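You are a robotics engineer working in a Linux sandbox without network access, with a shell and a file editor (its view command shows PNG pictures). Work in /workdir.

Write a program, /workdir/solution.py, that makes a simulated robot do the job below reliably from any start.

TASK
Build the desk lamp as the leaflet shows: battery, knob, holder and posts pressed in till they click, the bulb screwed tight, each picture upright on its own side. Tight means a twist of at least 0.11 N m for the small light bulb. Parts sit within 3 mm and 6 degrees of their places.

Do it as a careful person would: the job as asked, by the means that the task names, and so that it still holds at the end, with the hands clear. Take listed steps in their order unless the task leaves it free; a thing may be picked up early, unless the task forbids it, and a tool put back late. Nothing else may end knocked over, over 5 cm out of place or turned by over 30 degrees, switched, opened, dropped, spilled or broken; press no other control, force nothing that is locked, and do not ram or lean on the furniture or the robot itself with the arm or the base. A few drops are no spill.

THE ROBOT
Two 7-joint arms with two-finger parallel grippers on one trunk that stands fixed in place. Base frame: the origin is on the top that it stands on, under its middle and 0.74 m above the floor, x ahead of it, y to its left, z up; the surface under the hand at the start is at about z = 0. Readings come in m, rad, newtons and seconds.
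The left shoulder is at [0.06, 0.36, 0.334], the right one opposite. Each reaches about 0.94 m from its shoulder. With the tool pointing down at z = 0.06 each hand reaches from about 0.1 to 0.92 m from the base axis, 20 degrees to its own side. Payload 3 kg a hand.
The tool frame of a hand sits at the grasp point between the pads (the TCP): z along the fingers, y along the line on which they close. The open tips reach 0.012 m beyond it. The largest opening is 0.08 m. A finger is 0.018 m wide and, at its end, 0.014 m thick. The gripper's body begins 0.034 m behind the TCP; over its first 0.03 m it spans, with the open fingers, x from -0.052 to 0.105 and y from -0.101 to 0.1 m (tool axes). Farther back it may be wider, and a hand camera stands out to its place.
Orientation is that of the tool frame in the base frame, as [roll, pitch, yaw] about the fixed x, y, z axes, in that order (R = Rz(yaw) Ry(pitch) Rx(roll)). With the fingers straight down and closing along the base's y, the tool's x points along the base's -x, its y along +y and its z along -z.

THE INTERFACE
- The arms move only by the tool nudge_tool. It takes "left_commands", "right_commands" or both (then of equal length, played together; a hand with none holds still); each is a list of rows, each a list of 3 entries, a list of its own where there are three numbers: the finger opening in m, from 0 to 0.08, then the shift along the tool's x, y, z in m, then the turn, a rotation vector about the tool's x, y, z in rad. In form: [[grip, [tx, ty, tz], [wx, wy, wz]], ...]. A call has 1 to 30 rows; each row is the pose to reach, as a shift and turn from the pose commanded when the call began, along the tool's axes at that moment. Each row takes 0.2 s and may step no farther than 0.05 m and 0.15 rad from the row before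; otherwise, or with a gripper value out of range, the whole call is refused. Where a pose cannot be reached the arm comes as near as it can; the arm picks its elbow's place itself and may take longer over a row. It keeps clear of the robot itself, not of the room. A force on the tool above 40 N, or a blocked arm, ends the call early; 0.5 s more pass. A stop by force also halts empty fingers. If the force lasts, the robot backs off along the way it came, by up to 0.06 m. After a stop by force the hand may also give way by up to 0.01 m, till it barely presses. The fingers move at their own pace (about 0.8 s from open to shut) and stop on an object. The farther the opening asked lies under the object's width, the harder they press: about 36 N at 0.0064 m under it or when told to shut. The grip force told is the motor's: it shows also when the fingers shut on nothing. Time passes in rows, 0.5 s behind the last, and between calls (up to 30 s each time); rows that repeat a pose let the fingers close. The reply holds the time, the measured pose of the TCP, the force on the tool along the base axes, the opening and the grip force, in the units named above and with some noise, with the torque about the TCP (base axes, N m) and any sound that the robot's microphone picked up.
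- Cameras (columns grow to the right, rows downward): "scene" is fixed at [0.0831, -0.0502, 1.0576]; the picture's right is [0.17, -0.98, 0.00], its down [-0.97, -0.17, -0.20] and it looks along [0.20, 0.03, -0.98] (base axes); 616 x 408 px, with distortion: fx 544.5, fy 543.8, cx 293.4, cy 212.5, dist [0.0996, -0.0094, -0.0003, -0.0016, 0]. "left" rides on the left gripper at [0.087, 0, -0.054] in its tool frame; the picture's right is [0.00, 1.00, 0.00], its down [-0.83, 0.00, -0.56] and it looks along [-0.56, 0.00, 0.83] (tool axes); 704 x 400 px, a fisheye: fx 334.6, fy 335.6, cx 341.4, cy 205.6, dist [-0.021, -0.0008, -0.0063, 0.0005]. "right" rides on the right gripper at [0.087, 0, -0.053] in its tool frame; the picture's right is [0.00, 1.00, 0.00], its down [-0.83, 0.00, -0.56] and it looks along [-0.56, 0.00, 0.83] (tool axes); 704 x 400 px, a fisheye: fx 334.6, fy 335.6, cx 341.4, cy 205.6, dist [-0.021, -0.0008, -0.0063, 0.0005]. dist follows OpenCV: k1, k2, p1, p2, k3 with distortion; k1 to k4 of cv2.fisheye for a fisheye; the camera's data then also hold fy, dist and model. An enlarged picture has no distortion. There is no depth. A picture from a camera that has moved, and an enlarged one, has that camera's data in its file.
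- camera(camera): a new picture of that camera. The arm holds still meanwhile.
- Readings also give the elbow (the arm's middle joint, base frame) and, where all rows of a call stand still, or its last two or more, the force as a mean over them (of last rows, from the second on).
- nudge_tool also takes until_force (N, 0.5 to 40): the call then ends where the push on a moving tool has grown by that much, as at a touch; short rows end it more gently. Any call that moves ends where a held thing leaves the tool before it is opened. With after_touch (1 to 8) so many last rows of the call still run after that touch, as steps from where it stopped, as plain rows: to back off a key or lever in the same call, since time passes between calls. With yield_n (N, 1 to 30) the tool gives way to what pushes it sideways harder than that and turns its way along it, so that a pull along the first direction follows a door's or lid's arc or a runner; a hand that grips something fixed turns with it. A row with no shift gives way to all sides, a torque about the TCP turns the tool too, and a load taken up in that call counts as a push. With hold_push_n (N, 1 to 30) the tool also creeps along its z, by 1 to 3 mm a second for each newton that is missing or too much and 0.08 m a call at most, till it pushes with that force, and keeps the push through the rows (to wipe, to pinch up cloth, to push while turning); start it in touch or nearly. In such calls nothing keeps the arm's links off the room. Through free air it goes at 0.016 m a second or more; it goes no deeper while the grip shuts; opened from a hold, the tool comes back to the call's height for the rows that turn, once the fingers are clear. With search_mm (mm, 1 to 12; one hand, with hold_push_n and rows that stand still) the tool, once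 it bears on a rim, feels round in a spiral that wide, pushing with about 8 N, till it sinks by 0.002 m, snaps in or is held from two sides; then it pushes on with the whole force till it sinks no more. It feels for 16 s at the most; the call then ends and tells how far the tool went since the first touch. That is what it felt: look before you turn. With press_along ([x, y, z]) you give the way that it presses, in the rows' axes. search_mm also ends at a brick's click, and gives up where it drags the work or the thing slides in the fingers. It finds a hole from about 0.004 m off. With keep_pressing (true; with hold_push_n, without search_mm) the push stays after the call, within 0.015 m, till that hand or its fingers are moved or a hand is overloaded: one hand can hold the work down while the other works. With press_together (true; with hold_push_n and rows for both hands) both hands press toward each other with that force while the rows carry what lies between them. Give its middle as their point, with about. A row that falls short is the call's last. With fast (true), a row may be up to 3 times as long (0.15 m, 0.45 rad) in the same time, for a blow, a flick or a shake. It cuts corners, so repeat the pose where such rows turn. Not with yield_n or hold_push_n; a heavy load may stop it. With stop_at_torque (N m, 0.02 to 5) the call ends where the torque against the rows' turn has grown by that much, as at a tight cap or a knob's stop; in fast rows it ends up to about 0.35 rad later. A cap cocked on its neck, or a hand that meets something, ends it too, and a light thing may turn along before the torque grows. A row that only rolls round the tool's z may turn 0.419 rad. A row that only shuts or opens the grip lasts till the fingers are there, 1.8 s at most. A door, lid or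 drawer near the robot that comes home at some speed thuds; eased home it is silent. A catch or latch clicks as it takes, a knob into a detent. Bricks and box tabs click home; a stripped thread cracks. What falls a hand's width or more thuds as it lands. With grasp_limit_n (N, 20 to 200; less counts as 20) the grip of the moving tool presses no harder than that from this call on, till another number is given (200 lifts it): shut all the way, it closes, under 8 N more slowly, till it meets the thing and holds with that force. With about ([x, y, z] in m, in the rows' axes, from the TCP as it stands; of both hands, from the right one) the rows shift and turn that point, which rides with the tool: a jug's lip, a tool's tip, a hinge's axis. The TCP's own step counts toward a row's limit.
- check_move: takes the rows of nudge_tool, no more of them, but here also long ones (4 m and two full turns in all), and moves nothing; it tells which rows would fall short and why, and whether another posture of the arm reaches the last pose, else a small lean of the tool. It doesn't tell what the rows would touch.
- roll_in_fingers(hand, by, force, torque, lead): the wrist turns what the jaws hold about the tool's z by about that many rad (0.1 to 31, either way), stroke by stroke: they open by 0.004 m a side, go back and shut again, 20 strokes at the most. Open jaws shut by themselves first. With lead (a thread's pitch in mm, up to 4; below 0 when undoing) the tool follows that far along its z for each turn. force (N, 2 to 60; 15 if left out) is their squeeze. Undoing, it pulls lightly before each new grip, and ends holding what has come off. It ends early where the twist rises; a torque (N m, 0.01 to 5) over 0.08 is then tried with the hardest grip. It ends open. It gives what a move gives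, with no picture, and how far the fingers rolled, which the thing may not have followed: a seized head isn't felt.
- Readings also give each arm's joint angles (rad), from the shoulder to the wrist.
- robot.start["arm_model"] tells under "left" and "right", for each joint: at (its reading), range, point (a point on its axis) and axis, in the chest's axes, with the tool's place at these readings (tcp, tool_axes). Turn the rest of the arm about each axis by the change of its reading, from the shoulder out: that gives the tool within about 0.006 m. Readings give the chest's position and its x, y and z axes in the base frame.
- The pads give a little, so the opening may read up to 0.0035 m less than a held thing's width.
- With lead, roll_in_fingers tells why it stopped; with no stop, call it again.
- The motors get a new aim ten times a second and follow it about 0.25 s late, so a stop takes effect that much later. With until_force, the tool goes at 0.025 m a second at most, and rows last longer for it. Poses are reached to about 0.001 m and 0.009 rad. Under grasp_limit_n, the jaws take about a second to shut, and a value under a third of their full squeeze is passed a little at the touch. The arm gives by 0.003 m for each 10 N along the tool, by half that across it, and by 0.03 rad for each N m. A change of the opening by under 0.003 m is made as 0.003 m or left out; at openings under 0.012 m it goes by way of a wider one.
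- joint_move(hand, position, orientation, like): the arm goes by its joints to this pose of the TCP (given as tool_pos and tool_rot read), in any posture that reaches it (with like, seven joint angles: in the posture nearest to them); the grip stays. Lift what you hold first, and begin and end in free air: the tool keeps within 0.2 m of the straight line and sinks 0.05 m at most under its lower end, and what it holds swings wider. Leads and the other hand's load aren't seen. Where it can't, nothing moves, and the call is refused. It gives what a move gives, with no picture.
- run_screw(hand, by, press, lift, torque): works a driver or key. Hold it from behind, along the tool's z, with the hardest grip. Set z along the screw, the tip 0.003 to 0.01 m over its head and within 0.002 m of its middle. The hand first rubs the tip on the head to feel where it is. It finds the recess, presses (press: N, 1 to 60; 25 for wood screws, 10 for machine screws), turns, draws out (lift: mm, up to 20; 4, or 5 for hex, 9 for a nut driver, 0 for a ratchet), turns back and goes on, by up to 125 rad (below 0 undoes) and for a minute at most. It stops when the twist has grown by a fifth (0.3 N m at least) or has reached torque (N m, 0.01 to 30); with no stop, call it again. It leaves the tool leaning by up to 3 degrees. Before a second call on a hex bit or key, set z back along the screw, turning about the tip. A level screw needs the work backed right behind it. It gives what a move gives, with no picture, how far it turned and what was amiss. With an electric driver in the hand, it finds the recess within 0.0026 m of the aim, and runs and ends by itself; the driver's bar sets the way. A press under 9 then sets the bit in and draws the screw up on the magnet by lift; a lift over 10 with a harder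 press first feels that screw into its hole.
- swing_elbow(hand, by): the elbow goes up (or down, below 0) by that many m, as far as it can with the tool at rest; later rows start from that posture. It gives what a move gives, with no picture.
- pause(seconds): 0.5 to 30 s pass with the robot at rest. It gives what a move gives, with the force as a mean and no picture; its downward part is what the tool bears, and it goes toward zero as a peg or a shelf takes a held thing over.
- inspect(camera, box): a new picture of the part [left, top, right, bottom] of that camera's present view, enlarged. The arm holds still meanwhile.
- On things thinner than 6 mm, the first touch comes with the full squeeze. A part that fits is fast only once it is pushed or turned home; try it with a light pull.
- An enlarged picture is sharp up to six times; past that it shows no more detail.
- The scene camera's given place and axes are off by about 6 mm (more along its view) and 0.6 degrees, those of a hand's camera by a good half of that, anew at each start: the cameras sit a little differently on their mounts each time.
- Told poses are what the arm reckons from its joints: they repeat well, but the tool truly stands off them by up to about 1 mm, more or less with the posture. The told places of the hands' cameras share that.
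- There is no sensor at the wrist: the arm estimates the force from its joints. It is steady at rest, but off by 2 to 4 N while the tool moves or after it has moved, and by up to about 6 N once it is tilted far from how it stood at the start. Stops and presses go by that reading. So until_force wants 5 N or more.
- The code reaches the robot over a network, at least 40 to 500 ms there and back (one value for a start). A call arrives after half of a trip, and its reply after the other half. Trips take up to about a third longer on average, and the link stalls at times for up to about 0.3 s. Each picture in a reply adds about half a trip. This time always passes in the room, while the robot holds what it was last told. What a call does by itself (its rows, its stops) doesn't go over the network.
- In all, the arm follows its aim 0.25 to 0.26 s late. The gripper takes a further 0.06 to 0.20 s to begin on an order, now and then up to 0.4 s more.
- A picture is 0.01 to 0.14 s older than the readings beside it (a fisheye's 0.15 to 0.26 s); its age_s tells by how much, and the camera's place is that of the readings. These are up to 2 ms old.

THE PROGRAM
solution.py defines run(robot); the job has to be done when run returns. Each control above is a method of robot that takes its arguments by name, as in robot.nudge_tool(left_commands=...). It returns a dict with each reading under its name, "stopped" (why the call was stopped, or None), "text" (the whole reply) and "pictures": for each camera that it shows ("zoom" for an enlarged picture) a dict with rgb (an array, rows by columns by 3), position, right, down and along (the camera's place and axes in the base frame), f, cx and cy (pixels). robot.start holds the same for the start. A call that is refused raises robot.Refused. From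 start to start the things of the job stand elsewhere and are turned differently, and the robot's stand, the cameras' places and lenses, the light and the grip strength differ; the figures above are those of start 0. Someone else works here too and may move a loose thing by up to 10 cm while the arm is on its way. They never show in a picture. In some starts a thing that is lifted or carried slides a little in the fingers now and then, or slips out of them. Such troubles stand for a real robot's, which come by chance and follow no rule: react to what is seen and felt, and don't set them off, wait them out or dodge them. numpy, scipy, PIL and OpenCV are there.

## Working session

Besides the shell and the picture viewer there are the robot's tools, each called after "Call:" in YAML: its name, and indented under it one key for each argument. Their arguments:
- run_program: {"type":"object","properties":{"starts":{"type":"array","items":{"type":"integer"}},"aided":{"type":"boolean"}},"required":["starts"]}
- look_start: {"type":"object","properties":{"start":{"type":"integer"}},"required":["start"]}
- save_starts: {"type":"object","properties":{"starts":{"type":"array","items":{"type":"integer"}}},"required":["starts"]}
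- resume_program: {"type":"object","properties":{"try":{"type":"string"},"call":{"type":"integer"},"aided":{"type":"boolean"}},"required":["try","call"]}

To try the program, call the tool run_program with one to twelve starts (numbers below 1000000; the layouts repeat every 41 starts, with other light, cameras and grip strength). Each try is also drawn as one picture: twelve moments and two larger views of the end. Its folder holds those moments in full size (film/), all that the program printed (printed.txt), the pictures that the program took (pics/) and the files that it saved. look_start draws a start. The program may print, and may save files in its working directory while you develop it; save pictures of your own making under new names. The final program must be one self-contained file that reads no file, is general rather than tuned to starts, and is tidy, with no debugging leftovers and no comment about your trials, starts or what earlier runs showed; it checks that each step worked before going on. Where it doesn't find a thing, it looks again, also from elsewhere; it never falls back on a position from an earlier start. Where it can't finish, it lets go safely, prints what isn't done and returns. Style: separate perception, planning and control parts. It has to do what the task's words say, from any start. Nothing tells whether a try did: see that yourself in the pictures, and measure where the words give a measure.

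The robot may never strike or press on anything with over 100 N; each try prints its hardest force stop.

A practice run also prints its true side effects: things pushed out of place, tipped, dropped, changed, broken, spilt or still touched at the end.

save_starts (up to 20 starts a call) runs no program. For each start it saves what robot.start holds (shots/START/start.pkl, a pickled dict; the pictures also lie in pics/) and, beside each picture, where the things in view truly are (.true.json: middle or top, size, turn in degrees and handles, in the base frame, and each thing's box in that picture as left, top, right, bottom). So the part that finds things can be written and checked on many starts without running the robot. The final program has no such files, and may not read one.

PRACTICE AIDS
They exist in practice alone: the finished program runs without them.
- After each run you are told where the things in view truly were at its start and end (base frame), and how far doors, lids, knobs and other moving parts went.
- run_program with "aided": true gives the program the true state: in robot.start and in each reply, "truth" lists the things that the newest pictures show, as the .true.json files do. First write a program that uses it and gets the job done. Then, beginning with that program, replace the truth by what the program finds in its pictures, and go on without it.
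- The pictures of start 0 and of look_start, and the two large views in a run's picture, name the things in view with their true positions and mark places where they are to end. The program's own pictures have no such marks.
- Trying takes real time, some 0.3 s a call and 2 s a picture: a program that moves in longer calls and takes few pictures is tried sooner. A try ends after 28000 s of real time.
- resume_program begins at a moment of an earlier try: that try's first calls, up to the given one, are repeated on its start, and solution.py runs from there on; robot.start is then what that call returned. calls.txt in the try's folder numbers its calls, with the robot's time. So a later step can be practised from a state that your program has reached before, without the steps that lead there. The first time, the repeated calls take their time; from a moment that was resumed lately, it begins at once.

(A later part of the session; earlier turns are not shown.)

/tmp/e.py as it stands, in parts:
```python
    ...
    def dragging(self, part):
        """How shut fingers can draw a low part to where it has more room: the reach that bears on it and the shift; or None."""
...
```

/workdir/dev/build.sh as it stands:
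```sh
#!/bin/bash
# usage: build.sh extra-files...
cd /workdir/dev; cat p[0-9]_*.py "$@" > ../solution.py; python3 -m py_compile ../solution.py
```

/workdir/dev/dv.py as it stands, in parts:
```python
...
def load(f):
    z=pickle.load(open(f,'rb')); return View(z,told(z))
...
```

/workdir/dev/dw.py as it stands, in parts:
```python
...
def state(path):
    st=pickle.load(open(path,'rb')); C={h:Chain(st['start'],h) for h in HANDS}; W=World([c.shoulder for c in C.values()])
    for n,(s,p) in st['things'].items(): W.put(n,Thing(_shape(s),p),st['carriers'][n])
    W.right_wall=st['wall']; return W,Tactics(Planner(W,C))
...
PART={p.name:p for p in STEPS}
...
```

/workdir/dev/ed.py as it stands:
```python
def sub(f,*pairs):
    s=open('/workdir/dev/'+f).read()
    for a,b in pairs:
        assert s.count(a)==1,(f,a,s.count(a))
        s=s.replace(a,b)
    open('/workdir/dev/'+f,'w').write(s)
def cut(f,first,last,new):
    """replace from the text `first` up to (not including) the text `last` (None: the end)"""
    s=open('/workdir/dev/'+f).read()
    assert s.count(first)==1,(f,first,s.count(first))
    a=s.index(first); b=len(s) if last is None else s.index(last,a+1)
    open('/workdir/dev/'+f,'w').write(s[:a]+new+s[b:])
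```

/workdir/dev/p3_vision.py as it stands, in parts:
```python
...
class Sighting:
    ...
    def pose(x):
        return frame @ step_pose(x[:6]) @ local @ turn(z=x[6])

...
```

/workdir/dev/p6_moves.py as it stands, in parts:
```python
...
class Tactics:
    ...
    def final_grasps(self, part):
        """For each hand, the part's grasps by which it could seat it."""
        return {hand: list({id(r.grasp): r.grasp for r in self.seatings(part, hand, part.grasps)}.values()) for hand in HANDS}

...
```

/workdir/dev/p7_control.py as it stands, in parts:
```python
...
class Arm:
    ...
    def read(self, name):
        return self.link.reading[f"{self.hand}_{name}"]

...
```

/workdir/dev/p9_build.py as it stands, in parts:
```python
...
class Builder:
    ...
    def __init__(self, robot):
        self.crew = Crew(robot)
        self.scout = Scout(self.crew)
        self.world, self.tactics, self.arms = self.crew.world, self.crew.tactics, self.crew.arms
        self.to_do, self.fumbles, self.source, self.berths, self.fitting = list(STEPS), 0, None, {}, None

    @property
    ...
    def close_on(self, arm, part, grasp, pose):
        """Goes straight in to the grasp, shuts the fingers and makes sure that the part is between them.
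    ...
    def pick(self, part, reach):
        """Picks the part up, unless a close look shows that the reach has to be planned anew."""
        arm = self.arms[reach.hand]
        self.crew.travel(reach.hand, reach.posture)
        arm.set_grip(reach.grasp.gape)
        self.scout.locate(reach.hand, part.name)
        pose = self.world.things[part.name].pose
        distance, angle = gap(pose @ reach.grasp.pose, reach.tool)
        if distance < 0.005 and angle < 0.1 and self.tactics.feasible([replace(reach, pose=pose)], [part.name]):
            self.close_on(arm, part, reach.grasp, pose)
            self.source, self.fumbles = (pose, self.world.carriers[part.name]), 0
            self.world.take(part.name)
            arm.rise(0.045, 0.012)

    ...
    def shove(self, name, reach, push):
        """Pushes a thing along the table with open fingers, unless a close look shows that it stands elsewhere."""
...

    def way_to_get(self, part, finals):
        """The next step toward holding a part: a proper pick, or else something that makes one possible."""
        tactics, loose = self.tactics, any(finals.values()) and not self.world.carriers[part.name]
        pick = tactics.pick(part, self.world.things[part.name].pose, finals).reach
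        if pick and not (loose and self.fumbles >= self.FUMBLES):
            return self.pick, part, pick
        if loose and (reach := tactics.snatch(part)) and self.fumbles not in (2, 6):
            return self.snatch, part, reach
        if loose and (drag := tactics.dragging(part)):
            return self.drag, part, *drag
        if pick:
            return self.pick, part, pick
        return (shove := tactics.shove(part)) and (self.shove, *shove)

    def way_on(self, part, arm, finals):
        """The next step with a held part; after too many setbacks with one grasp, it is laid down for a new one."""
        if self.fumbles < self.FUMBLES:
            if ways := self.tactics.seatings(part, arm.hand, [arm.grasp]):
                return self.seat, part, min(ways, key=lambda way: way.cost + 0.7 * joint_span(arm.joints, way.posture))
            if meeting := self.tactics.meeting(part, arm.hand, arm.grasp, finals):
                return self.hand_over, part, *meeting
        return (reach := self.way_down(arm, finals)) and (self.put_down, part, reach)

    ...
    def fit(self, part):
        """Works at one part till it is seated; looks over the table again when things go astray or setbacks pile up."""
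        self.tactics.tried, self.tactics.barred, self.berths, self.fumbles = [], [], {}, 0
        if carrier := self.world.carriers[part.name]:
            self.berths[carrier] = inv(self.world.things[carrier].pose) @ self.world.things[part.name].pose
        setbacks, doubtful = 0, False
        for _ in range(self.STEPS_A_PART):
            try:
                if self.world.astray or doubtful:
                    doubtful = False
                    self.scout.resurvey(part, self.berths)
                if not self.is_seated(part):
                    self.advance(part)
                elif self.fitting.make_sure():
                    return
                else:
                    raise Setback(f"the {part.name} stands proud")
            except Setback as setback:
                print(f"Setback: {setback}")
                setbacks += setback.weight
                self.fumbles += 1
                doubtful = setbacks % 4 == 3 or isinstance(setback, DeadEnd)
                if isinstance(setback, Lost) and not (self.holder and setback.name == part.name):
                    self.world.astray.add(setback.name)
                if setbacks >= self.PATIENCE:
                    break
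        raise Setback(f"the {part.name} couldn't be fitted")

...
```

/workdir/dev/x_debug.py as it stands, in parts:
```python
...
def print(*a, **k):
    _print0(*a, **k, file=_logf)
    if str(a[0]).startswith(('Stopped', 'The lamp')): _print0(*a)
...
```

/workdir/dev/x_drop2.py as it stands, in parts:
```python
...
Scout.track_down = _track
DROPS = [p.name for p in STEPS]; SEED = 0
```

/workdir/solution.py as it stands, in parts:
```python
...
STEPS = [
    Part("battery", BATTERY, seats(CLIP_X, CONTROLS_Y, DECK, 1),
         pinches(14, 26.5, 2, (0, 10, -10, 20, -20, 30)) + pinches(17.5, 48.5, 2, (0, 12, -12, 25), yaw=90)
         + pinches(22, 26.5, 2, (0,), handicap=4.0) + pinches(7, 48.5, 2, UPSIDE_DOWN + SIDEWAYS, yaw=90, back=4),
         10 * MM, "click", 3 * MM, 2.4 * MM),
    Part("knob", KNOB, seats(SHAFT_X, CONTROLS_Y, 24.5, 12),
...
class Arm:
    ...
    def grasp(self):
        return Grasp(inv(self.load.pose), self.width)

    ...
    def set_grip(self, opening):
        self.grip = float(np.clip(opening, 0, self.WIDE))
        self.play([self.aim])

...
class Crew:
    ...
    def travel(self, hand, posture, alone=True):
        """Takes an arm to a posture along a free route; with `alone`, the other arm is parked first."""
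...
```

```bash
cd /workdir/dev; cat p5_plan.py; cat t_plan.py; head -c 3500 dw.py
```

```text
# ======================================================================================
# Planning: the robot's body, the room it has, postures and routes
# ======================================================================================

def spheres(first, last, radius, count):
    """A row of spheres (x, y, z, radius) from one point to another, given in mm."""
    return np.c_[np.linspace(first, last, count), np.full(count, radius)] * MM


def finger_spheres(opening):
    one = np.vstack([spheres((x, y, 7), (x, y, -6), 5, 3) for x in (-4.2, 4.2) for y in (5, 9)]
                    + [spheres((x, 15, -14), (x, 21, -33), 7, 4) for x in (-4, 4)])
    one[:, 1] += opening / 2
    return np.vstack([one, one * (1, -1, 1, 1)])


PALM_SPHERES = np.vstack(
    [spheres((x, -91, -47), (x, 91, -47), 14, 15) for x in (-7, 7)]
    + [spheres((0, -83, z), (0, 83, z), 24, 9) for z in (-62, -84)]
    + [spheres((-41, y, -60), (-41, y, -79), 14, 3) for y in (-6, 6)]
    + [spheres((88, y, -55), (95, y, -62), 21, 2) for y in (-3, 3)]
    + [spheres((30, 0, -94), (72, 0, -71), 10, 5), spheres((0, -76, -122), (0, 76, -122), 30, 7),
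       spheres((0, 0, -135), (0, 0, -240), 50, 5)])


def hand_spheres(opening):
    return np.vstack([finger_spheres(opening), PALM_SPHERES])


def thing_spheres(thing):
    """Spheres that fill a thing's bulk."""
    parts = []
    for corners in thing.shape.bulk:
        low, high = corners.min(0), corners.max(0)
        radius = (high - low).min() / 2
        grid = [np.linspace(a + radius, b - radius, 1 + math.ceil((b - a - 2 * radius) / max(radius, 0.012) - 1e-6))
                for a, b in zip(low, high)]
        centres = apply(thing.pose, np.stack(np.meshgrid(*grid), -1).reshape(-1, 3))
        parts.append(np.c_[centres, np.full(len(centres), 1.2 * radius)])
    return np.vstack(parts)


def carry(poses, balls):
    """Spheres given in a frame, for each of that frame's poses: n x spheres x 4."""
    centres = balls[:, :3] @ poses[:, :3, :3].transpose(0, 2, 1) + poses[:, None, :3, 3]
    return np.concatenate([centres, np.broadcast_to(balls[:, 3:], centres.shape[:2] + (1,))], 2)


def room_to_boxes(balls, boxes, enough=0.05):
    """For each set of spheres the least distance to the boxes (pose, corners), up to `enough`."""
    flat = balls.reshape(-1, 4)
    low, high = flat[:, :3] - flat[:, 3:] - enough, flat[:, :3] + flat[:, 3:] + enough
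    room = np.full(len(flat), enough)
    for pose, corners in boxes:
        placed = apply(pose, corners)
        near = np.flatnonzero(low[:, 2] < placed[:, 2].max())
        near = near[((low[near] < placed.max(0)) & (high[near] > placed.min(0))).all(1)]
        local = apply(inv(pose), flat[near, :3])
        beyond = np.maximum(corners.min(0) - local, local - corners.max(0))
        distance = np.linalg.norm(np.maximum(beyond, 0), axis=1) + np.minimum(beyond.max(1), 0)
        room[near] = np.minimum(room[near], distance - flat[near, 3])
    return room.reshape(balls.shape[:2]).min(1)


def room_between(a, b):
    """For each pair of sets of spheres (or one set against many) the least distance."""
    square = ((a[..., :3] ** 2).sum(-1)[..., None] + (b[..., :3] ** 2).sum(-1)[..., None, :]
              - 2 * a[..., :3] @ np.swapaxes(b[..., :3], -1, -2))
    return (np.sqrt(np.maximum(square, 0)) - a[..., 3:] - b[..., None, :, 3]).min((-1, -2))


class Chain:
    """Kinematics and bulk of one arm, from the model that the robot tells."""

    ELBOW_ROLLS = (0.0, 0.5, -0.5, 1.0, -1.0)
    JOINT_MARGIN = 0.07

    def __init__(self, start, hand):
        model = start["arm_model"][hand]
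        chest = np.array(start["chest position"])
        self.at = np.array(model["at"])
        self.low, self.high = np.array(model["range"]).T
        self.points = np.array(model["point"]) + chest
        self.axes = unit(np.array(model["axis"]))
        self.tool = shift(*(np.array(model["tcp"]) + chest))
        self.tool[:3, :3] = Rotation.from_matrix(np.array(model["tool_axes"]).T).as_matrix()
        self.cross = np.cross(np.eye(3), self.axes[:, None, :])
        self.shoulder = self.points[0]
        self.link_of, self.balls = self._link_spheres()

    def _link_spheres(self):
        point, axis = self.points, self.axes
        inward = -np.sign(self.shoulder[1]) * axis[5]
        upper = unit(point[2] - point[1])
        fore = axis[4] * np.sign(axis[4] @ (point[4] - point[3]))
        knee = point[4] - fore * (fore @ (point[4] - point[3]))
        rows = [(0, point[1] - 0.065 * axis[1], point[1] + 0.065 * axis[1], 0.07, 3),
                (1, point[1] + 0.08 * upper, point[2] - 0.05 * upper, 0.072, 3),
                (2, point[3] - 0.055 * axis[3], point[3] + 0.055 * axis[3], 0.074, 3),
                (3, knee + 0.04 * fore, knee + 0.19 * fore, 0.074, 3),
                (4, point[4] - 0.17 * fore + 0.045 * inward, point[4] + 0.085 * inward, 0.06, 4),
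                (4, point[4] - 0.005 * inward, point[4] + 0.03 * inward, 0.066, 2)]
        return (np.concatenate([np.full(count, link) for link, _, _, _, count in rows]),
                np.vstack([np.c_[np.linspace(a, b, count), np.full(count, r)] for _, a, b, r, count in rows]))

    def links(self, q):
        """How each of the seven links is displaced at the postures q (n x 7): n x 7 x 4 x 4."""
        angle = (np.atleast_2d(q) - self.at)[..., None, None]
        rot = np.eye(3) + np.sin(angle) * self.cross + (1 - np.cos(angle)) * (self.cross @ self.cross)
        out = np.zeros(angle.shape[:2] + (4, 4))
        out[..., :3, :3] = rot
        out[..., :3, 3] = self.points - (rot @ self.points[..., None])[..., 0]
        out[..., 3, 3] = 1
        for j in range(1, 7):
            out[:, j] = out[:, j - 1] @ out[:, j]
        return out

    def tool_at(self, q):
        return self.links(q)[:, 6] @ self.tool

    def spheres_at(self, q):
        links = self.links(q)[:, self.link_of]
        centres = (links[..., :3, :3] @ self.balls[:, :3, None])[..., 0] + links[..., :3, 3]
        return np.concatenate([centres, np.broadcast_to(self.balls[:, 3:], centres.shape[:2] + (1,))], 2)

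    def solve(self, goals, seeds):
        """Postures for the tool poses, from the seeds and with their third joints kept; and which are valid."""
        q = np.array(np.broadcast_to(seeds, (len(goals), 7)))
        low, high = self.low + self.JOINT_MARGIN, self.high - self.JOINT_MARGIN
        todo = np.arange(len(q))
        for _ in range(25):
            links = self.links(q[todo])
            tool = links[:, 6] @ self.tool
            rot = Rotation.from_matrix(goals[todo, :3, :3] @ tool[:, :3, :3].transpose(0, 2, 1)).as_rotvec()
            miss = np.c_[goals[todo, :3, 3] - tool[:, :3, 3], 0.3 * rot]
            axes = (links[..., :3, :3] @ self.axes[..., None])[..., 0]
            points = (links[..., :3, :3] @ self.points[..., None])[..., 0] + links[..., :3, 3]
            jac = np.concatenate([np.cross(axes, tool[:, None, :3, 3] - points), 0.3 * axes], 2)
            jac[:, 2] = 0
            step = (jac @ np.linalg.solve(jac.transpose(0, 2, 1) @ jac + 1e-4 * np.eye(6), miss[..., None]))[..., 0]
            q[todo] += step * np.minimum(1, 0.5 / (np.abs(step).max(1, keepdims=True) + 1e-9))
            q[:, :6] = np.clip(q[:, :6], low[:6], high[:6])
            todo = todo[np.linalg.norm(miss, axis=1) > 3e-4]
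            if not len(todo):
                break
        valid = np.ones(len(q), bool)
        valid[todo] = False
        return q, valid

    def follow(self, paths, roll):
        """Postures along short tool paths (n x k x 4 x 4) with the given third joint; and which are valid."""
        away = paths[:, 0, :3, 3] - 0.2 * paths[:, 0, :3, 2] - self.shoulder
        q = np.tile([0.0, -0.1, roll, 2.3, 0.0, 0.95, 0.0], (len(paths), 1))
        q[:, 0] = self.axes[0, 2] * np.arctan2(away[:, 1], away[:, 0]) - 0.8 * roll
        twist = self.tool_at(q)[:, :3, :3].transpose(0, 2, 1) @ paths[:, 0, :3, :3]
        q[:, 6] = (self.axes[6] @ self.tool[:3, 2]) * np.arctan2(twist[:, 1, 0] - twist[:, 0, 1],
                                                                 twist[:, 0, 0] + twist[:, 1, 1])
        postures, valid = np.zeros(paths.shape[:2] + (7,)), np.ones(len(paths), bool)
        middle = (self.low[6] + self.high[6]) / 2
        for k in range(paths.shape[1]):
            if valid.any():
                q[valid], valid[valid] = self.solve(paths[valid, k], q[valid])
            if k == 0:
                q[:, 6] = middle + (q[:, 6] - middle + math.pi) % (2 * math.pi) - math.pi
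            postures[:, k] = q
        valid &= (np.abs(postures[..., 6] - middle) < self.high[6] - middle - 2 * self.JOINT_MARGIN).all(1)
        return postures, valid & (np.abs(np.diff(postures, axis=1)).max((1, 2), initial=0) < 0.9)

    def roll_to(self, q, angle):
        """The turn about the tool's z that brings the wrist to an angle from the middle of its range."""
        return angle - (self.axes[6] @ self.tool[:3, 2]) * (q[6] - (self.low[6] + self.high[6]) / 2)

    def strain(self, q):
        """How awkward postures are: near the joints' ends, or with the elbow or wrist rolled."""
        to_end = np.minimum(q - self.low, self.high - q)
        return np.maximum(0, 1 - to_end / 0.4).sum(-1) + 0.5 * np.abs(q[..., 2]) + 0.15 * np.abs(q[..., 4])


class World:
    """Where things are believed to be, by name, and the bounds of the work top.

    `carriers` tells, for a part that sits in the stand, the rack or the base, which of them it moves with;
    `astray` names the things that have to be looked for again."""

    # An arm's foot, with some of the distance that the robot keeps from it.
    ARM_FOOT = [box((-160, 80), 130, (0, 300)), box((-160, 70), 160, (0, 170)), box((-160, 72), 190, (0, 25))]

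    def __init__(self, shoulders):
        self.things, self.carriers, self.astray = {}, {}, set()
        self.right_wall, self.back_wall = -0.52, 0.75
        self.mounts = [box(100, 100, (0, 90)), box((-100, 84), 62, (88, 125)), box((-100, 28), 50, (0, 900)),
                       box((-250, 60), 260, (780, 1000))]
        self.mounts += [b + (x / MM, y / MM, 0) for x, y, _ in shoulders for b in self.ARM_FOOT]

    def put(self, name, thing, carrier=None):
        self.things[name], self.carriers[name] = thing, carrier

    def take(self, name):
        self.things.pop(name, None)
        self.carriers.pop(name, None)

    def riders(self, name):
        return [rider for rider, carrier in self.carriers.items() if carrier == name]

    def move(self, name, pose):
        motion = pose @ inv(self.things[name].pose)
        for each in (name, *self.riders(name)):
            self.things[each] = Thing(self.things[each].shape, motion @ self.things[each].pose)

    def whole(self, name):
        """A thing with all that rides on it; between panels it is too dark to make anything out."""
        riders = [Thing(SHADE, self.things[name].pose) if each in PANELS else self.things[each] for each in self.riders(name)]
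        return joined(self.things[name], *riders)

    def others(self, *names):
        return [thing for name, thing in self.things.items() if name not in names]

    def walls(self):
        return [(np.eye(4), box(4, (self.right_wall - 1, self.right_wall), 4)),
                (np.eye(4), box((self.back_wall, self.back_wall + 1), 4, 4))]

    def is_open(self, point):
        """Whether a point lies over the table and outside all that is fixed."""
        fixed = self.boxes([name for name in self.things if name != "leaflet"])
        return room_to_boxes(np.r_[point, 0.0][None, None], fixed)[0] > 0

    def boxes(self, skip=()):
        return (self.walls() + [(np.eye(4), b * MM) for b in self.mounts]
                + [(thing.pose, b) for thing in self.others(*skip) for b in thing.shape.bulk])


@dataclass
class Route:
    """Straight up by `rise`, by the joints through the postures `stops`, then straight down by `fall`."""
    rise: float
    stops: list
    fall: float


def joint_span(a, b):
    """How far an arm goes between two postures; the wrist's joints count for less."""
    return np.abs((b - a) * (1, 1, 1, 1, 0.6, 0.6, 0.3)).max()


def detour(start, goal, free, lures):
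    """Grows ways from both ends toward the postures `lures` till two of them meet; returns the stops, or None."""
    trees = [[start]], [[goal]]
    for lure, side in itertools.product(lures, (0, 1)):
        way = min(trees[side], key=lambda way: joint_span(way[-1], lure))
        tip = way[-1] + (lure - way[-1]) * min(1, 0.3 / joint_span(way[-1], lure))
        if not free(way[-1], tip):
            continue
        trees[side].append([*way, tip])
        rest = min(trees[1 - side], key=lambda way: joint_span(way[-1], tip))
        if free(tip, rest[-1]):
            way, stops = [*way, tip, *rest[::-1]][::-1 if side else 1], []
            while len(way) > 1:
                way = way[next((k for k in range(len(way) - 1, 1, -1) if free(way[0], way[k])), 1):]
                stops.append(way[0])
            return stops
    return None


class Planner:
    """Judges tool poses and postures for one arm against the world and the other arm."""

    TABLE_GAP, CRUISING = 0.5 * MM, 0.185

    def __init__(self, world, chains):
        self.world, self.chains = world, chains
        self.homes = {hand: chain.follow((shift(0.33, 0.95 * chain.shoulder[1], 0.47) @ FINGERS_DOWN)[None, None], 0.0)[0][0, 0]
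                      for hand, chain in chains.items()}

    def headroom(self, poses, balls):
        """How much lower than the tool poses a hand could go over the table."""
        placed = carry(poses, balls)
        return (placed[..., 2] - 1.15 * placed[..., 3]).min(1) - self.TABLE_GAP

    def hand_room(self, poses, balls, skip=()):
        """The room round a hand at tool poses; below zero where it meets a thing or the table."""
        height = self.headroom(poses, balls)
        return np.where(height < 0, height, room_to_boxes(carry(poses, balls), self.world.boxes(skip)))

    def body(self, hand, q, balls):
        chain = self.chains[hand]
        return np.concatenate([chain.spheres_at(q), carry(chain.tool_at(q), balls)], 1)

    def arm_room(self, hand, q, other):
        """The room round an arm's links and wrist; `other` is the other arm's spheres, or None."""
        chain = self.chains[hand]
        body = self.body(hand, q, PALM_SPHERES[::2])
        links = body[:, :len(chain.balls)]
        room = np.minimum(room_to_boxes(links[:, chain.link_of >= 2], self.world.boxes()),
                          room_to_boxes(links, self.world.walls()))
        room = np.minimum(room, (links[..., 2] - links[..., 3]).min(1))
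        room = np.minimum(room, room_between(body[:, len(chain.balls) - 2:], links[:, chain.link_of <= 1]))
        return room if other is None else np.minimum(room, room_between(body, other) - 0.01)

    def postures(self, hand, paths, other=None):
        """The best postures along each short tool path, and their cost (infinite where there are none)."""
        chain = self.chains[hand]
        best, cost = np.zeros(paths.shape[:2] + (7,)), np.full(len(paths), np.inf)
        for roll in chain.ELBOW_ROLLS:
            todo = np.flatnonzero(cost > 0.5 * abs(roll) + 0.3)
            if not len(todo):
                break
            q, valid = chain.follow(paths[todo], roll)
            todo, q = todo[valid], q[valid]
            if len(todo):
                room = self.arm_room(hand, q.reshape(-1, 7), other).reshape(q.shape[:2]).min(1)
                price = np.where(room > 0.004, chain.strain(q).max(1) + np.maximum(0, 1 - room / 0.03), np.inf)
                better = price < cost[todo]
                best[todo[better]], cost[todo[better]] = q[better], price[better]
        return best, cost

    def route(self, hand, start, goal, balls, other):
        """A free way between two postures that passes high over the table, or None."""
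        chain = self.chains[hand]

        def height(q):
            placed = carry(chain.tool_at(q), balls)
            return (placed[..., 2] - placed[..., 3]).min(1)

        def room(q):
            placed = carry(chain.tool_at(q), balls)
            around = np.minimum(room_to_boxes(placed, self.world.boxes()), room_between(placed, other))
            return np.minimum(around, self.arm_room(hand, q, other) + 0.008)

        def column(q, up_to):
            """How far the tool can rise straight from a posture toward a height, and its posture there."""
            rises = np.arange(0, max(up_to - height(q)[0], 0) + 0.02, 0.02)
            raised, valid = chain.solve(np.array([shift(z=rise) for rise in rises]) @ chain.tool_at(q), q)
            rooms = room(raised)
            valid &= (rooms > min(rooms[0] - 0.003, 0.012)) & (np.abs(raised[:, 6] - q[6]) < 0.3)
            last = max(int(np.argmin(np.r_[valid, False])) - 1, 0)
            return float(rises[last]), raised[last]

        def judge(*ends):
            """A test for legs of a way between two postures, which allows for the little room that those may have."""
            had, floor = room(np.array(ends)), min(height(np.array(ends)).min(), self.CRUISING) - 0.03

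            def free(a, b):
                q = np.linspace(a, b, 3 + int(joint_span(a, b) / 0.025))
                wanted = np.minimum(0.02, (had - 0.002 + 0.04 * np.abs(q[:, None] - ends).max(2)).min(1))
                return (height(q) > floor).all() and (room(q) > wanted).all()
            return free

        if np.abs(goal - start).max() < 0.15 and judge(start, goal)(start, goal):
            return Route(0.0, [goal], 0.0)
        home = self.homes[hand]
        columns = [(*column(start, up_to), *column(goal, up_to)) for up_to in self.CRUISING + np.array([0, 0.09, 0.18, -0.1])]
        for via, (rise, first, fall, last) in itertools.product(([], [home]), columns):
            if all(map(judge(first, last), [first, *via], [*via, last])):
                return Route(rise, [*via, last], fall)
        scatter = np.random.default_rng(0).normal(size=(250, 7)) * (0.6, 0.5, 0.4, 0.5, 0.6, 0.5, 1.0)
        lures = np.clip((start + goal + home) / 3 + scatter, chain.low + 0.2, chain.high - 0.2)
        for rise, first, fall, last in columns[::3]:
            if stops := detour(first, last, judge(first, last), lures):
                return Route(rise, stops, fall)
        return None
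import pickle,json,sys,time
for _f in ['p0_geo','p1_shapes','p2_kit','p3_vision','p4_find','p5_plan','p6_moves']: exec(open(f'/workdir/dev/{_f}.py').read())
np.set_printoptions(precision=2,suppress=True,linewidth=170)
def tpose(t,z=0): return flat_pose(*t['centre'][:2],math.radians(t['yaw']),z)
def make(s,rng):
    st=pickle.load(open(f'/workdir/shots/{s}/start.pkl','rb')); T={}
    for c in ('scene','left','right'):
        for t in json.load(open(f'/workdir/shots/{s}/pics/000_{c}.true.json'))['things']: T[t['name']+(str(t['centre']) if 'post' in t['name'] else '')]=t
    import os
    f=f'/workdir/runs/008_start{s}/views.pkl'
    if os.path.exists(f): T.update(pickle.load(open(f,'rb'))[1])
    C={h:Chain(st,h) for h in HANDS}; W=World([c.shoulder for c in C.values()])
    def add(n,S,key,rest=np.eye(4),yaw=None):
        if key not in T: print('missing',key,end=' '); return
        t=T[key]; P=turn(z=math.radians(t['yaw']) if yaw is None else yaw)@rest
        W.put(n,Thing(S,shift(*(np.array(t['centre'])-apply(P,S.middle))[:2])@P))
    add('base',BASE,'lamp base'); add('stand',STAND,'lamp parts stand'); add('battery',BATTERY,'lamp battery'); add('knob',KNOB,'dimmer knob'); add('roof',ROOF,'lamp roof')
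    add('holder',HOLDER,'bulb holder',STANCES[HOLDER][0],rng.uniform(0,6.28)); add('bulb',BULB,'small light bulb',STANCES[BULB][0],rng.uniform(0,6.28))
    if 'stand' in W.things:
        for n,p in zip(POST_NAMES,STAND_PLACES): W.put(n,Thing(POST,W.things['stand'].pose@shift(*np.array(p)*MM)),'stand')
    else:
        for n,t in zip(POST_NAMES,[t for k,t in T.items() if 'post' in k]): W.put(n,Thing(POST,tpose(t,.018)),'stand')
    ps={n:t for n in PANELS for k,t in T.items() if n in k}
    for n,t in ps.items(): W.put(n,Thing(PANELS[n],tpose(t,.004)),'rack')
    if len(ps)==4: W.put('rack',Thing(RACK,flat_pose(*np.mean([t['centre'][:2] for t in ps.values()],0),math.radians(t['yaw']))))
    t=T['lamp leaflet']; W.put('leaflet',Thing(LEAFLET,tpose(t)@shift(0,-.093,.006)@turn(x=math.pi/3)))
    return W,Tactics(Planner(W,C))
if __name__=='__main__':
  for s in eval(sys.argv[1]):
    W,K=make(s,np.random.default_rng(s)); line=[]; t0=time.time()
    for part in STEPS:
        if part.name not in W.things: continue
        fin=K.final_grasps(part); txt=part.name[:6]+':'
        for it in range(3):
            c=K.pick(part,W.things[part.name].pose,fin); r,ch=c.reach,c.changes
            if r is None:
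                sh=K.shove(part)
                if sh is None: txt+='NOPICK'; break
                txt+='PUSH%s%s'%(sh[0],(sh[2][:2]*1e3).round()); W.move(sh[0],shift(*sh[2])@W.things[sh[0]].pose); fin=K.final_grasps(part); continue
            txt+='%s%.1f'%(r.hand[0],r.cost)+('/%d°'%math.degrees(lean_of(r.tool@FINGERS_DOWN)) if lean_of(r.tool@FINGERS_DOWN)>.05 else '')
            W.take(part.name); h,g=r.hand,r.grasp
            if ch==2:
                p=K.resting_place(part,h,g,fin)
                if p is None: txt+='NOREST'; break
                W.put(part.name,Thing(part.shape,p.pose)); txt+='_'; continue
            if ch==1:
                m=K.meeting(part,h,g,fin)
                if m is None: txt+='NOMEET'; break
                txt+='(z%d,%.2f,%.1f)'%(g.pose[2,3]*1e3,m[1].tool[2,3],m[0].cost+m[1].cost); h,g=m[1].hand,m[1].grasp
            se=cheapest(K.seatings(part,h,[g])); txt+='>%.1f'%se.cost; break
        W.put(part.name,Thing(part.shape,W.things['base'].pose@part.seats[0]),'base'); line.append(txt)
    print(s,' '.join(line),'%.0fs'%(time.time()-t0),flush=True)
import pickle,json,sys,time,glob
for _f in ['p0_geo','p1_shapes','p2_kit','p3_vision','p4_find','p5_plan','p6_moves']: exec(open(f'/workdir/dev/{_f}.py').read())
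np.set_printoptions(precision=2,suppress=True,linewidth=170)
def _shape(n): return Shape(*[globals()[t](p/MM,c,tr) for t,p,c,tr in n]) if isinstance(n,list) else PANELS[n] if n in PANELS else globals()[n]
def state(path):
    st=pickle.load(open(path,'rb')); C={h:Chain(st['start'],h) for h in HANDS}; W=World([c.shoulder for c in C.values()])
    for n,(s,p) in st['things'].items(): W.put(n,Thing(_shape(s),p),st['carriers'][n])
    W.right_wall=st['wall']; return W,Tactics(Planner(W,C))
def plot(W,balls=None,f='/workdir/tmp/a.png',k=800):
    im=np.full((int(.9*k),int(1.3*k),3),255,'u1'); px=lambda p:np.c_[(.65-p[:,1])*k,(.82-p[:,0])*k].astype(np.int32)
    for P,b in W.boxes()[2:]:
        c=apply(P,b); cv2.polylines(im,[cv2.convexHull(px(c))],True,(0,0,0) if c[:,2].max()>.05 else (0,140,0),1)
    for n,t in W.things.items(): cv2.putText(im,n,tuple(px(t.middle[None])[0].tolist()),0,.35,(200,0,0))
    if balls is not None:
        for b in balls: cv2.circle(im,tuple(px(b[None,:3])[0].tolist()),int(b[3]*k),(0,0,255),1)
    if f: cv2.imwrite(f,im)
    return im
PART={p.name:p for p in STEPS}
def fits(run):
    out=[]
    with open(f'/workdir/runs/{run}/fits.pkl','rb') as f:
        while True:
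            try: out.append(pickle.load(f))
            except EOFError: return {o['n']:o for o in out}
def fview(o):
    return View(dict(rgb=cv2.imdecode(o['jpg'],1),f=o['f'],cx=o['c'][0],cy=o['c'][1]),o['cam'],o['balance'],[Thing(_shape(n),p) for n,p in o['hands']])
def fblock(o): return [Thing(_shape(n),p) for n,p in o['blockers']]
def G(im,gam=.55): return (255*(im[...,::-1]/255.)**gam).astype('u1')
def draw(v,items,im=None):
    im=G(v.rgb).copy() if im is None else im
    for shape,pose,b in items:
        L=outline(v,shape,inv(v.pose)@pose,b,500)
        for p,r in zip(L.pixels,L.rim): cv2.circle(im,tuple((p*16).round().astype(int)),14,(0,255,255) if r else (255,0,255),-1,cv2.LINE_AA,4)
    return im
def tile(ims,cols,w=None):
    if w: ims=[cv2.resize(i,(w,int(w*i.shape[0]/i.shape[1])),interpolation=cv2.INTER_AREA) for i in ims]
    H=max(i.shape[0] for i in ims); Wd=max(i.shape[1] for i in ims); ims=[np.pad(i,((0,H-i.shape[0]),(0,Wd-i.shape[1]),(0,0))) for i in ims]
    while len(ims)%cols: ims.append(ims[0]*0)
    cv2.imwrite('/workdir/tmp/a.png',np.vstack([np.hstack(ims[i:i+cols]) for i in range(0,len(ims),cols)]))
def show(run,ns,cols=3,w=520):
    F=fits(run); ims=[]
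    for n in ns:
        o=F[n]; v=fview(o); im=draw(v,[(_shape(o['shape']),o['pose'],fblock(o))]); cv2.putText(im,'%d %s %.2f'%(n,o['who'],o['match']),(8,28),0,.9,(255,255,255),2); ims.append(im)
    tile(ims,cols,w)
if __name__=='__main__' and len(sys.argv)>2 and sys.argv[0].endswith('dw.py'): show(sys.argv[1],eval(sys.argv[2]),*map(int,sys.argv[3:]))
```

```bash
cd /workdir/dev; cat > /tmp/e1.py <<'EOF'
from ed import *
cut('p9_build.py','    def way_to_get(self, part, finals):','    def way_on(self, part, arm, finals):','''    def way_out(self, part):
        """A step that gets a loose part out of an awkward place: a snatch, or a drag where snatches don't do it."""
        snatch = self.tactics.snatch(part)
        if (not snatch or self.snatches > 1) and (drag := self.tactics.dragging(part)):
            return self.drag, part, *drag
        return snatch and (self.snatch, part, snatch)

    def way_to_get(self, part, finals):
        """The next step toward holding a part: a proper pick, or else something that makes one possible."""
        pick = self.tactics.pick(part, self.world.things[part.name].pose, finals).reach
        loose = any(finals.values()) and not self.world.carriers[part.name]
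        if loose and (not pick or self.fumbles >= self.FUMBLES) and (way := self.way_out(part)):
            return way
        if pick:
            return self.pick, part, pick
        return (shove := self.tactics.shove(part)) and (self.shove, *shove)

''')
sub('p9_build.py',
("""        self.to_do, self.fumbles, self.source, self.berths, self.fitting = list(STEPS), 0, None, {}, None
""","""        self.to_do, self.source, self.berths, self.fitting = list(STEPS), None, {}, None
        self.fumbles = self.snatches = 0
"""),
("""        arm = self.arms[reach.hand]
        self.crew.travel(reach.hand, reach.posture)
        arm.set_grip(reach.grasp.opening)
        self.close_on(arm, part, reach.grasp, reach.pose)
""","""        arm, self.snatches = self.arms[reach.hand], self.snatches + 1
        self.crew.travel(reach.hand, reach.posture)
        arm.set_grip(reach.grasp.opening)
        self.close_on(arm, part, reach.grasp, reach.pose)
"""),
("""        arm = self.arms[reach.hand]
        self.crew.travel(reach.hand, reach.posture)
        arm.set_grip(0.0)
""","""        arm, self.snatches = self.arms[reach.hand], 0
        self.crew.travel(reach.hand, reach.posture)
        arm.set_grip(0.0)
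"""),
("""        self.tactics.tried, self.tactics.barred, self.berths, self.fumbles = [], [], {}, 0
""","""        self.tactics.tried, self.tactics.barred, self.berths, self.fumbles, self.snatches = [], [], {}, 0, 0
"""))
EOF
cat ed.py; PYTHONPATH=. python3 /tmp/e1.py; grep -n "def way_on" -B3 -A3 p9_build.py; ./build.sh x_debug.py x_drop2.py; python3 -m py_compile ../solution.py && echo ok; ls ../runs/036_start42/lost* ../runs/036_start4[457]/lost* | tr '\n' ' '
```

```text
def sub(f,*pairs):
    s=open('/workdir/dev/'+f).read()
    for a,b in pairs:
        assert s.count(a)==1,(f,a,s.count(a))
        s=s.replace(a,b)
    open('/workdir/dev/'+f,'w').write(s)
def cut(f,first,last,new):
    """replace from the text `first` up to (not including) the text `last` (None: the end)"""
    s=open('/workdir/dev/'+f).read()
    assert s.count(first)==1,(f,first,s.count(first))
    a=s.index(first); b=len(s) if last is None else s.index(last,a+1)
    open('/workdir/dev/'+f,'w').write(s[:a]+new+s[b:])
368-            return self.pick, part, pick
369-        return (shove := self.tactics.shove(part)) and (self.shove, *shove)
370-
371:    def way_on(self, part, arm, finals):
372-        """The next step with a held part; after too many setbacks with one grasp, it is laid down for a new one."""
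373-        if self.fumbles < self.FUMBLES:
374-            if ways := self.tactics.seatings(part, arm.hand, [arm.grasp]):
ok
../runs/036_start42/lost_battery_125.pkl ../runs/036_start42/lost_bulb_540.pkl ../runs/036_start42/lost_bulb_621.pkl ../runs/036_start42/lost_bulb_675.pkl ../runs/036_start42/lost_heart_1672.pkl ../runs/036_start42/lost_holder_386.pkl ../runs/036_start42/lost_knob_237.pkl ../runs/036_start42/lost_post2_983.pkl ../runs/036_start42/lost_post3_1127.pkl ../runs/036_start42/lost_post4_1253.pkl ../runs/036_start42/lost_rocket_1473.pkl ../runs/036_start42/lost_rocket_1538.pkl ../runs/036_start42/lost_roof_1747.pkl ../runs/036_start42/lost_tree_1391.pkl ../runs/036_start44/lost_battery_128.pkl ../runs/036_start44/lost_bulb_515.pkl ../runs/036_start44/lost_holder_350.pkl ../runs/036_start44/lost_knob_259.pkl ../runs/036_start44/lost_post1_771.pkl ../runs/036_start44/lost_post1_862.pkl ../runs/036_start44/lost_post2_932.pkl ../runs/036_start44/lost_post4_1210.pkl ../runs/036_start44/lost_post4_1293.pkl ../runs/036_start44/lost_post4_1374.pkl ../runs/036_start44/lost_post4_1440.pkl ../runs/036_start45/lost_battery_111.pkl ../runs/036_start45/lost_knob_378.pkl ../runs/036_start45/lost_knob_450.pkl ../runs/036_start45/lost_knob_544.pkl ../runs/036_start47/lost_knob_216.pkl 
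```

```bash
cd /workdir/dev; cat > t_lost.py <<'EOF'
import sys,glob,time
args=sys.argv[1:]
sys.argv=['x']; exec(open('dw.py').read().split("if __name__")[0])
for f in sorted(sum([glob.glob('/workdir/runs/'+a) for a in args],[])):
    W,K=state(f); name=pickle.load(open(f,'rb'))['part']; part=PART[name]
    if name not in W.things: print(f[14:],'not found'); continue
    t=W.things[name]; t0=time.time(); fin=K.final_grasps(part); c=K.pick(part,t.pose,fin); t1=time.time()
    s=K.snatch(part); t2=time.time(); d=K.dragging(part); t3=time.time()
    print(f[14:],'mid',t.middle*1e3,'z',t.pose[:3,2],'| fin',{h:len(v) for h,v in fin.items()},'pick',c.reach and (c.reach.hand,round(c.cost,1),c.changes,c.reach.grasp.width),'%.0fs'%(t1-t0),
      '| snatch',s and (s.hand,s.grasp.width,round(s.cost,1)),'%.0fs'%(t2-t1),'| drag',d and (d[0].hand,(d[1]*1e3).round()),'%.0fs'%(t3-t2),flush=True)
EOF
export OMP_NUM_THREADS=1; (python3 t_lost.py '036_start42/lost_[trh]*' '035_start52/state_holder.pkl' > /tmp/l1.txt 2>&1 &) ; python3 t_lost.py '036_start4[145]/lost_[bpt]*' 2>&1; cat /tmp/l1.txt
```

```text
036_start41/lost_battery_154.pkl mid [339.8  -46.01  36.59] z [-0.15 -0.21  0.97] | fin {'left': 13, 'right': 13} pick ('left', np.float64(3.3), 0, 0.0265) 1s | snatch ('left', 0.072, np.float64(1.3)) 2s | drag ('left', array([ 87., -50.,   0.])) 1s
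036_start41/lost_bulb_572.pkl mid [ 492.47 -143.62   13.89] z [0.8  0.55 0.25] | fin {'left': 12, 'right': 12} pick ('right', np.float64(3.9), 1, 0.0134) 1s | snatch ('right', 0.072, np.float64(0.8)) 2s | drag ('right', array([-30.,   0.,   0.])) 1s
036_start41/lost_post1_788.pkl mid [ 462.92 -103.73    8.18] z [ 0.66  0.75 -0.  ] | fin {'left': 24, 'right': 24} pick ('right', np.float64(3.3), 1, 0.016) 1s | snatch ('right', 0.072, np.float64(0.4)) 2s | drag ('right', array([-15.,  26.,   0.])) 1s
036_start41/lost_post2_922.pkl mid [301.57 132.21   7.83] z [-0.45  0.89 -0.  ] | fin {'left': 24, 'right': 24} pick ('right', np.float64(3.9), 1, 0.016) 1s | snatch ('left', 0.072, np.float64(1.2)) 2s | drag ('right', array([30.,  0.,  0.])) 1s
036_start41/lost_post3_1136.pkl not found
036_start41/lost_post3_1258.pkl not found
036_start41/lost_post4_1321.pkl mid [ 449.52 -319.33    7.39] z [ 1.   -0.06  0.  ] | fin {'left': 24, 'right': 24} pick ('right', np.float64(3.4), 1, 0.016) 1s | snatch ('right', 0.072, np.float64(0.6)) 2s | drag ('right', array([60.,  0.,  0.])) 1s
036_start44/lost_battery_128.pkl mid [ 286.53 -101.61    9.17] z [-0.   -0.06 -1.  ] | fin {'left': 14, 'right': 14} pick ('left', np.float64(3.6), 1, 0.0485) 0s | snatch ('left', 0.072, np.float64(1.1)) 2s | drag ('left', array([ 26., -15.,   0.])) 1s
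036_start44/lost_bulb_515.pkl mid [ 446.66 -343.98   14.8 ] z [ 0.69 -0.68  0.26] | fin {'left': 12, 'right': 12} pick ('right', np.float64(8.7), 2, 0.035) 1s | snatch ('right', 0.072, np.float64(2.3)) 1s | drag ('right', array([60.,  0.,  0.])) 1s
036_start44/lost_post1_771.pkl not found
036_start44/lost_post1_862.pkl not found
036_start44/lost_post2_932.pkl mid [427.5  -70.45  21.21] z [-0.09 -0.97 -0.21] | fin {'left': 24, 'right': 24} pick ('right', np.float64(3.4), 1, 0.016) 1s | snatch ('right', 0.072, np.float64(0.5)) 2s | drag ('right', array([ 50., -87.,   0.])) 1s
036_start44/lost_post4_1210.pkl not found
036_start44/lost_post4_1293.pkl mid [338.3   35.87  27.58] z [ 0.16  0.99 -0.01] | fin {'left': 24, 'right': 24} pick None 0s | snatch ('right', 0.072, np.float64(3.9)) 2s | drag None 1s
036_start44/lost_post4_1374.pkl mid [ 152.59 -113.09    7.37] z [ 0.84  0.54 -0.01] | fin {'left': 24, 'right': 24} pick ('left', np.float64(5.8), 1, 0.016) 1s | snatch ('left', 0.072, np.float64(1.5)) 2s | drag None 1s
036_start44/lost_post4_1440.pkl mid [177.24 -64.67   7.63] z [ 0.84  0.54 -0.01] | fin {'left': 24, 'right': 24} pick ('right', np.float64(4.0), 1, 0.016) 1s | snatch ('left', 0.072, np.float64(1.1)) 2s | drag ('left', array([-52., -30.,   0.])) 1s
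036_start45/lost_battery_111.pkl mid [134.26  95.3   10.27] z [ 0.02 -0.02  1.  ] | fin {'left': 6, 'right': 14} pick ('left', np.float64(5.7), 0, 0.0265) 1s | snatch ('right', 0.072, np.float64(2.3)) 1s | drag None 1s
035_start52/state_holder.pkl mid [ 198.6  -327.54   14.03] z [ 0.9  -0.43 -0.  ] | fin {'left': 24, 'right': 24} pick None 1s | snatch ('left', 0.072, np.float64(6.7)) 1s | drag None 0s
036_start42/lost_heart_1672.pkl mid [ 284.33 -290.12    1.35] z [-0.34  0.94  0.  ] | fin {'left': 12, 'right': 12} pick ('left', np.float64(6.0), 1, 0.07100000000000001) 0s | snatch ('left', 0.072, np.float64(4.1)) 0s | drag ('right', array([-30.,   0.,   0.])) 2s
036_start42/lost_holder_386.pkl mid [311.31 107.97  34.4 ] z [ 0.98  0.19 -0.03] | fin {'left': 24, 'right': 24} pick ('right', np.float64(5.2), 1, 0.028) 1s | snatch ('right', 0.072, np.float64(1.9)) 1s | drag ('right', array([  0., 100.,   0.])) 0s
036_start42/lost_rocket_1473.pkl mid [352.1  398.04  13.74] z [0.11 0.99 0.01] | fin {'left': 12, 'right': 12} pick None 0s | snatch ('left', 0.072, np.float64(7.0)) 2s | drag ('left', array([-50.,  87.,   0.])) 2s
036_start42/lost_rocket_1538.pkl mid [352.22 397.96  13.62] z [0.11 0.99 0.01] | fin {'left': 12, 'right': 12} pick None 0s | snatch ('left', 0.072, np.float64(7.0)) 2s | drag ('left', array([-50.,  87.,   0.])) 2s
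036_start42/lost_roof_1747.pkl mid [243.09 234.85  10.41] z [0. 0. 1.] | fin {'left': 36, 'right': 36} pick ('right', np.float64(2.4), 0, 0.018000000000000002) 1s | snatch ('right', 0.072, np.float64(2.7)) 1s | drag ('right', array([ 0., 30.,  0.])) 1s
036_start42/lost_tree_1391.pkl mid [142.69  78.34   1.19] z [ 0.92 -0.39  0.  ] | fin {'left': 12, 'right': 12} pick None 0s | snatch None 1s | drag ('right', array([-50.,  87.,   0.])) 2s
```

```bash
cd /workdir/dev; sed -i 's/SEED = 0/SEED = 1/' x_drop2.py; ./build.sh x_debug.py x_drop2.py; mkdir -p bak5; cp p*.py bak5/
```

```text
(no output)
```

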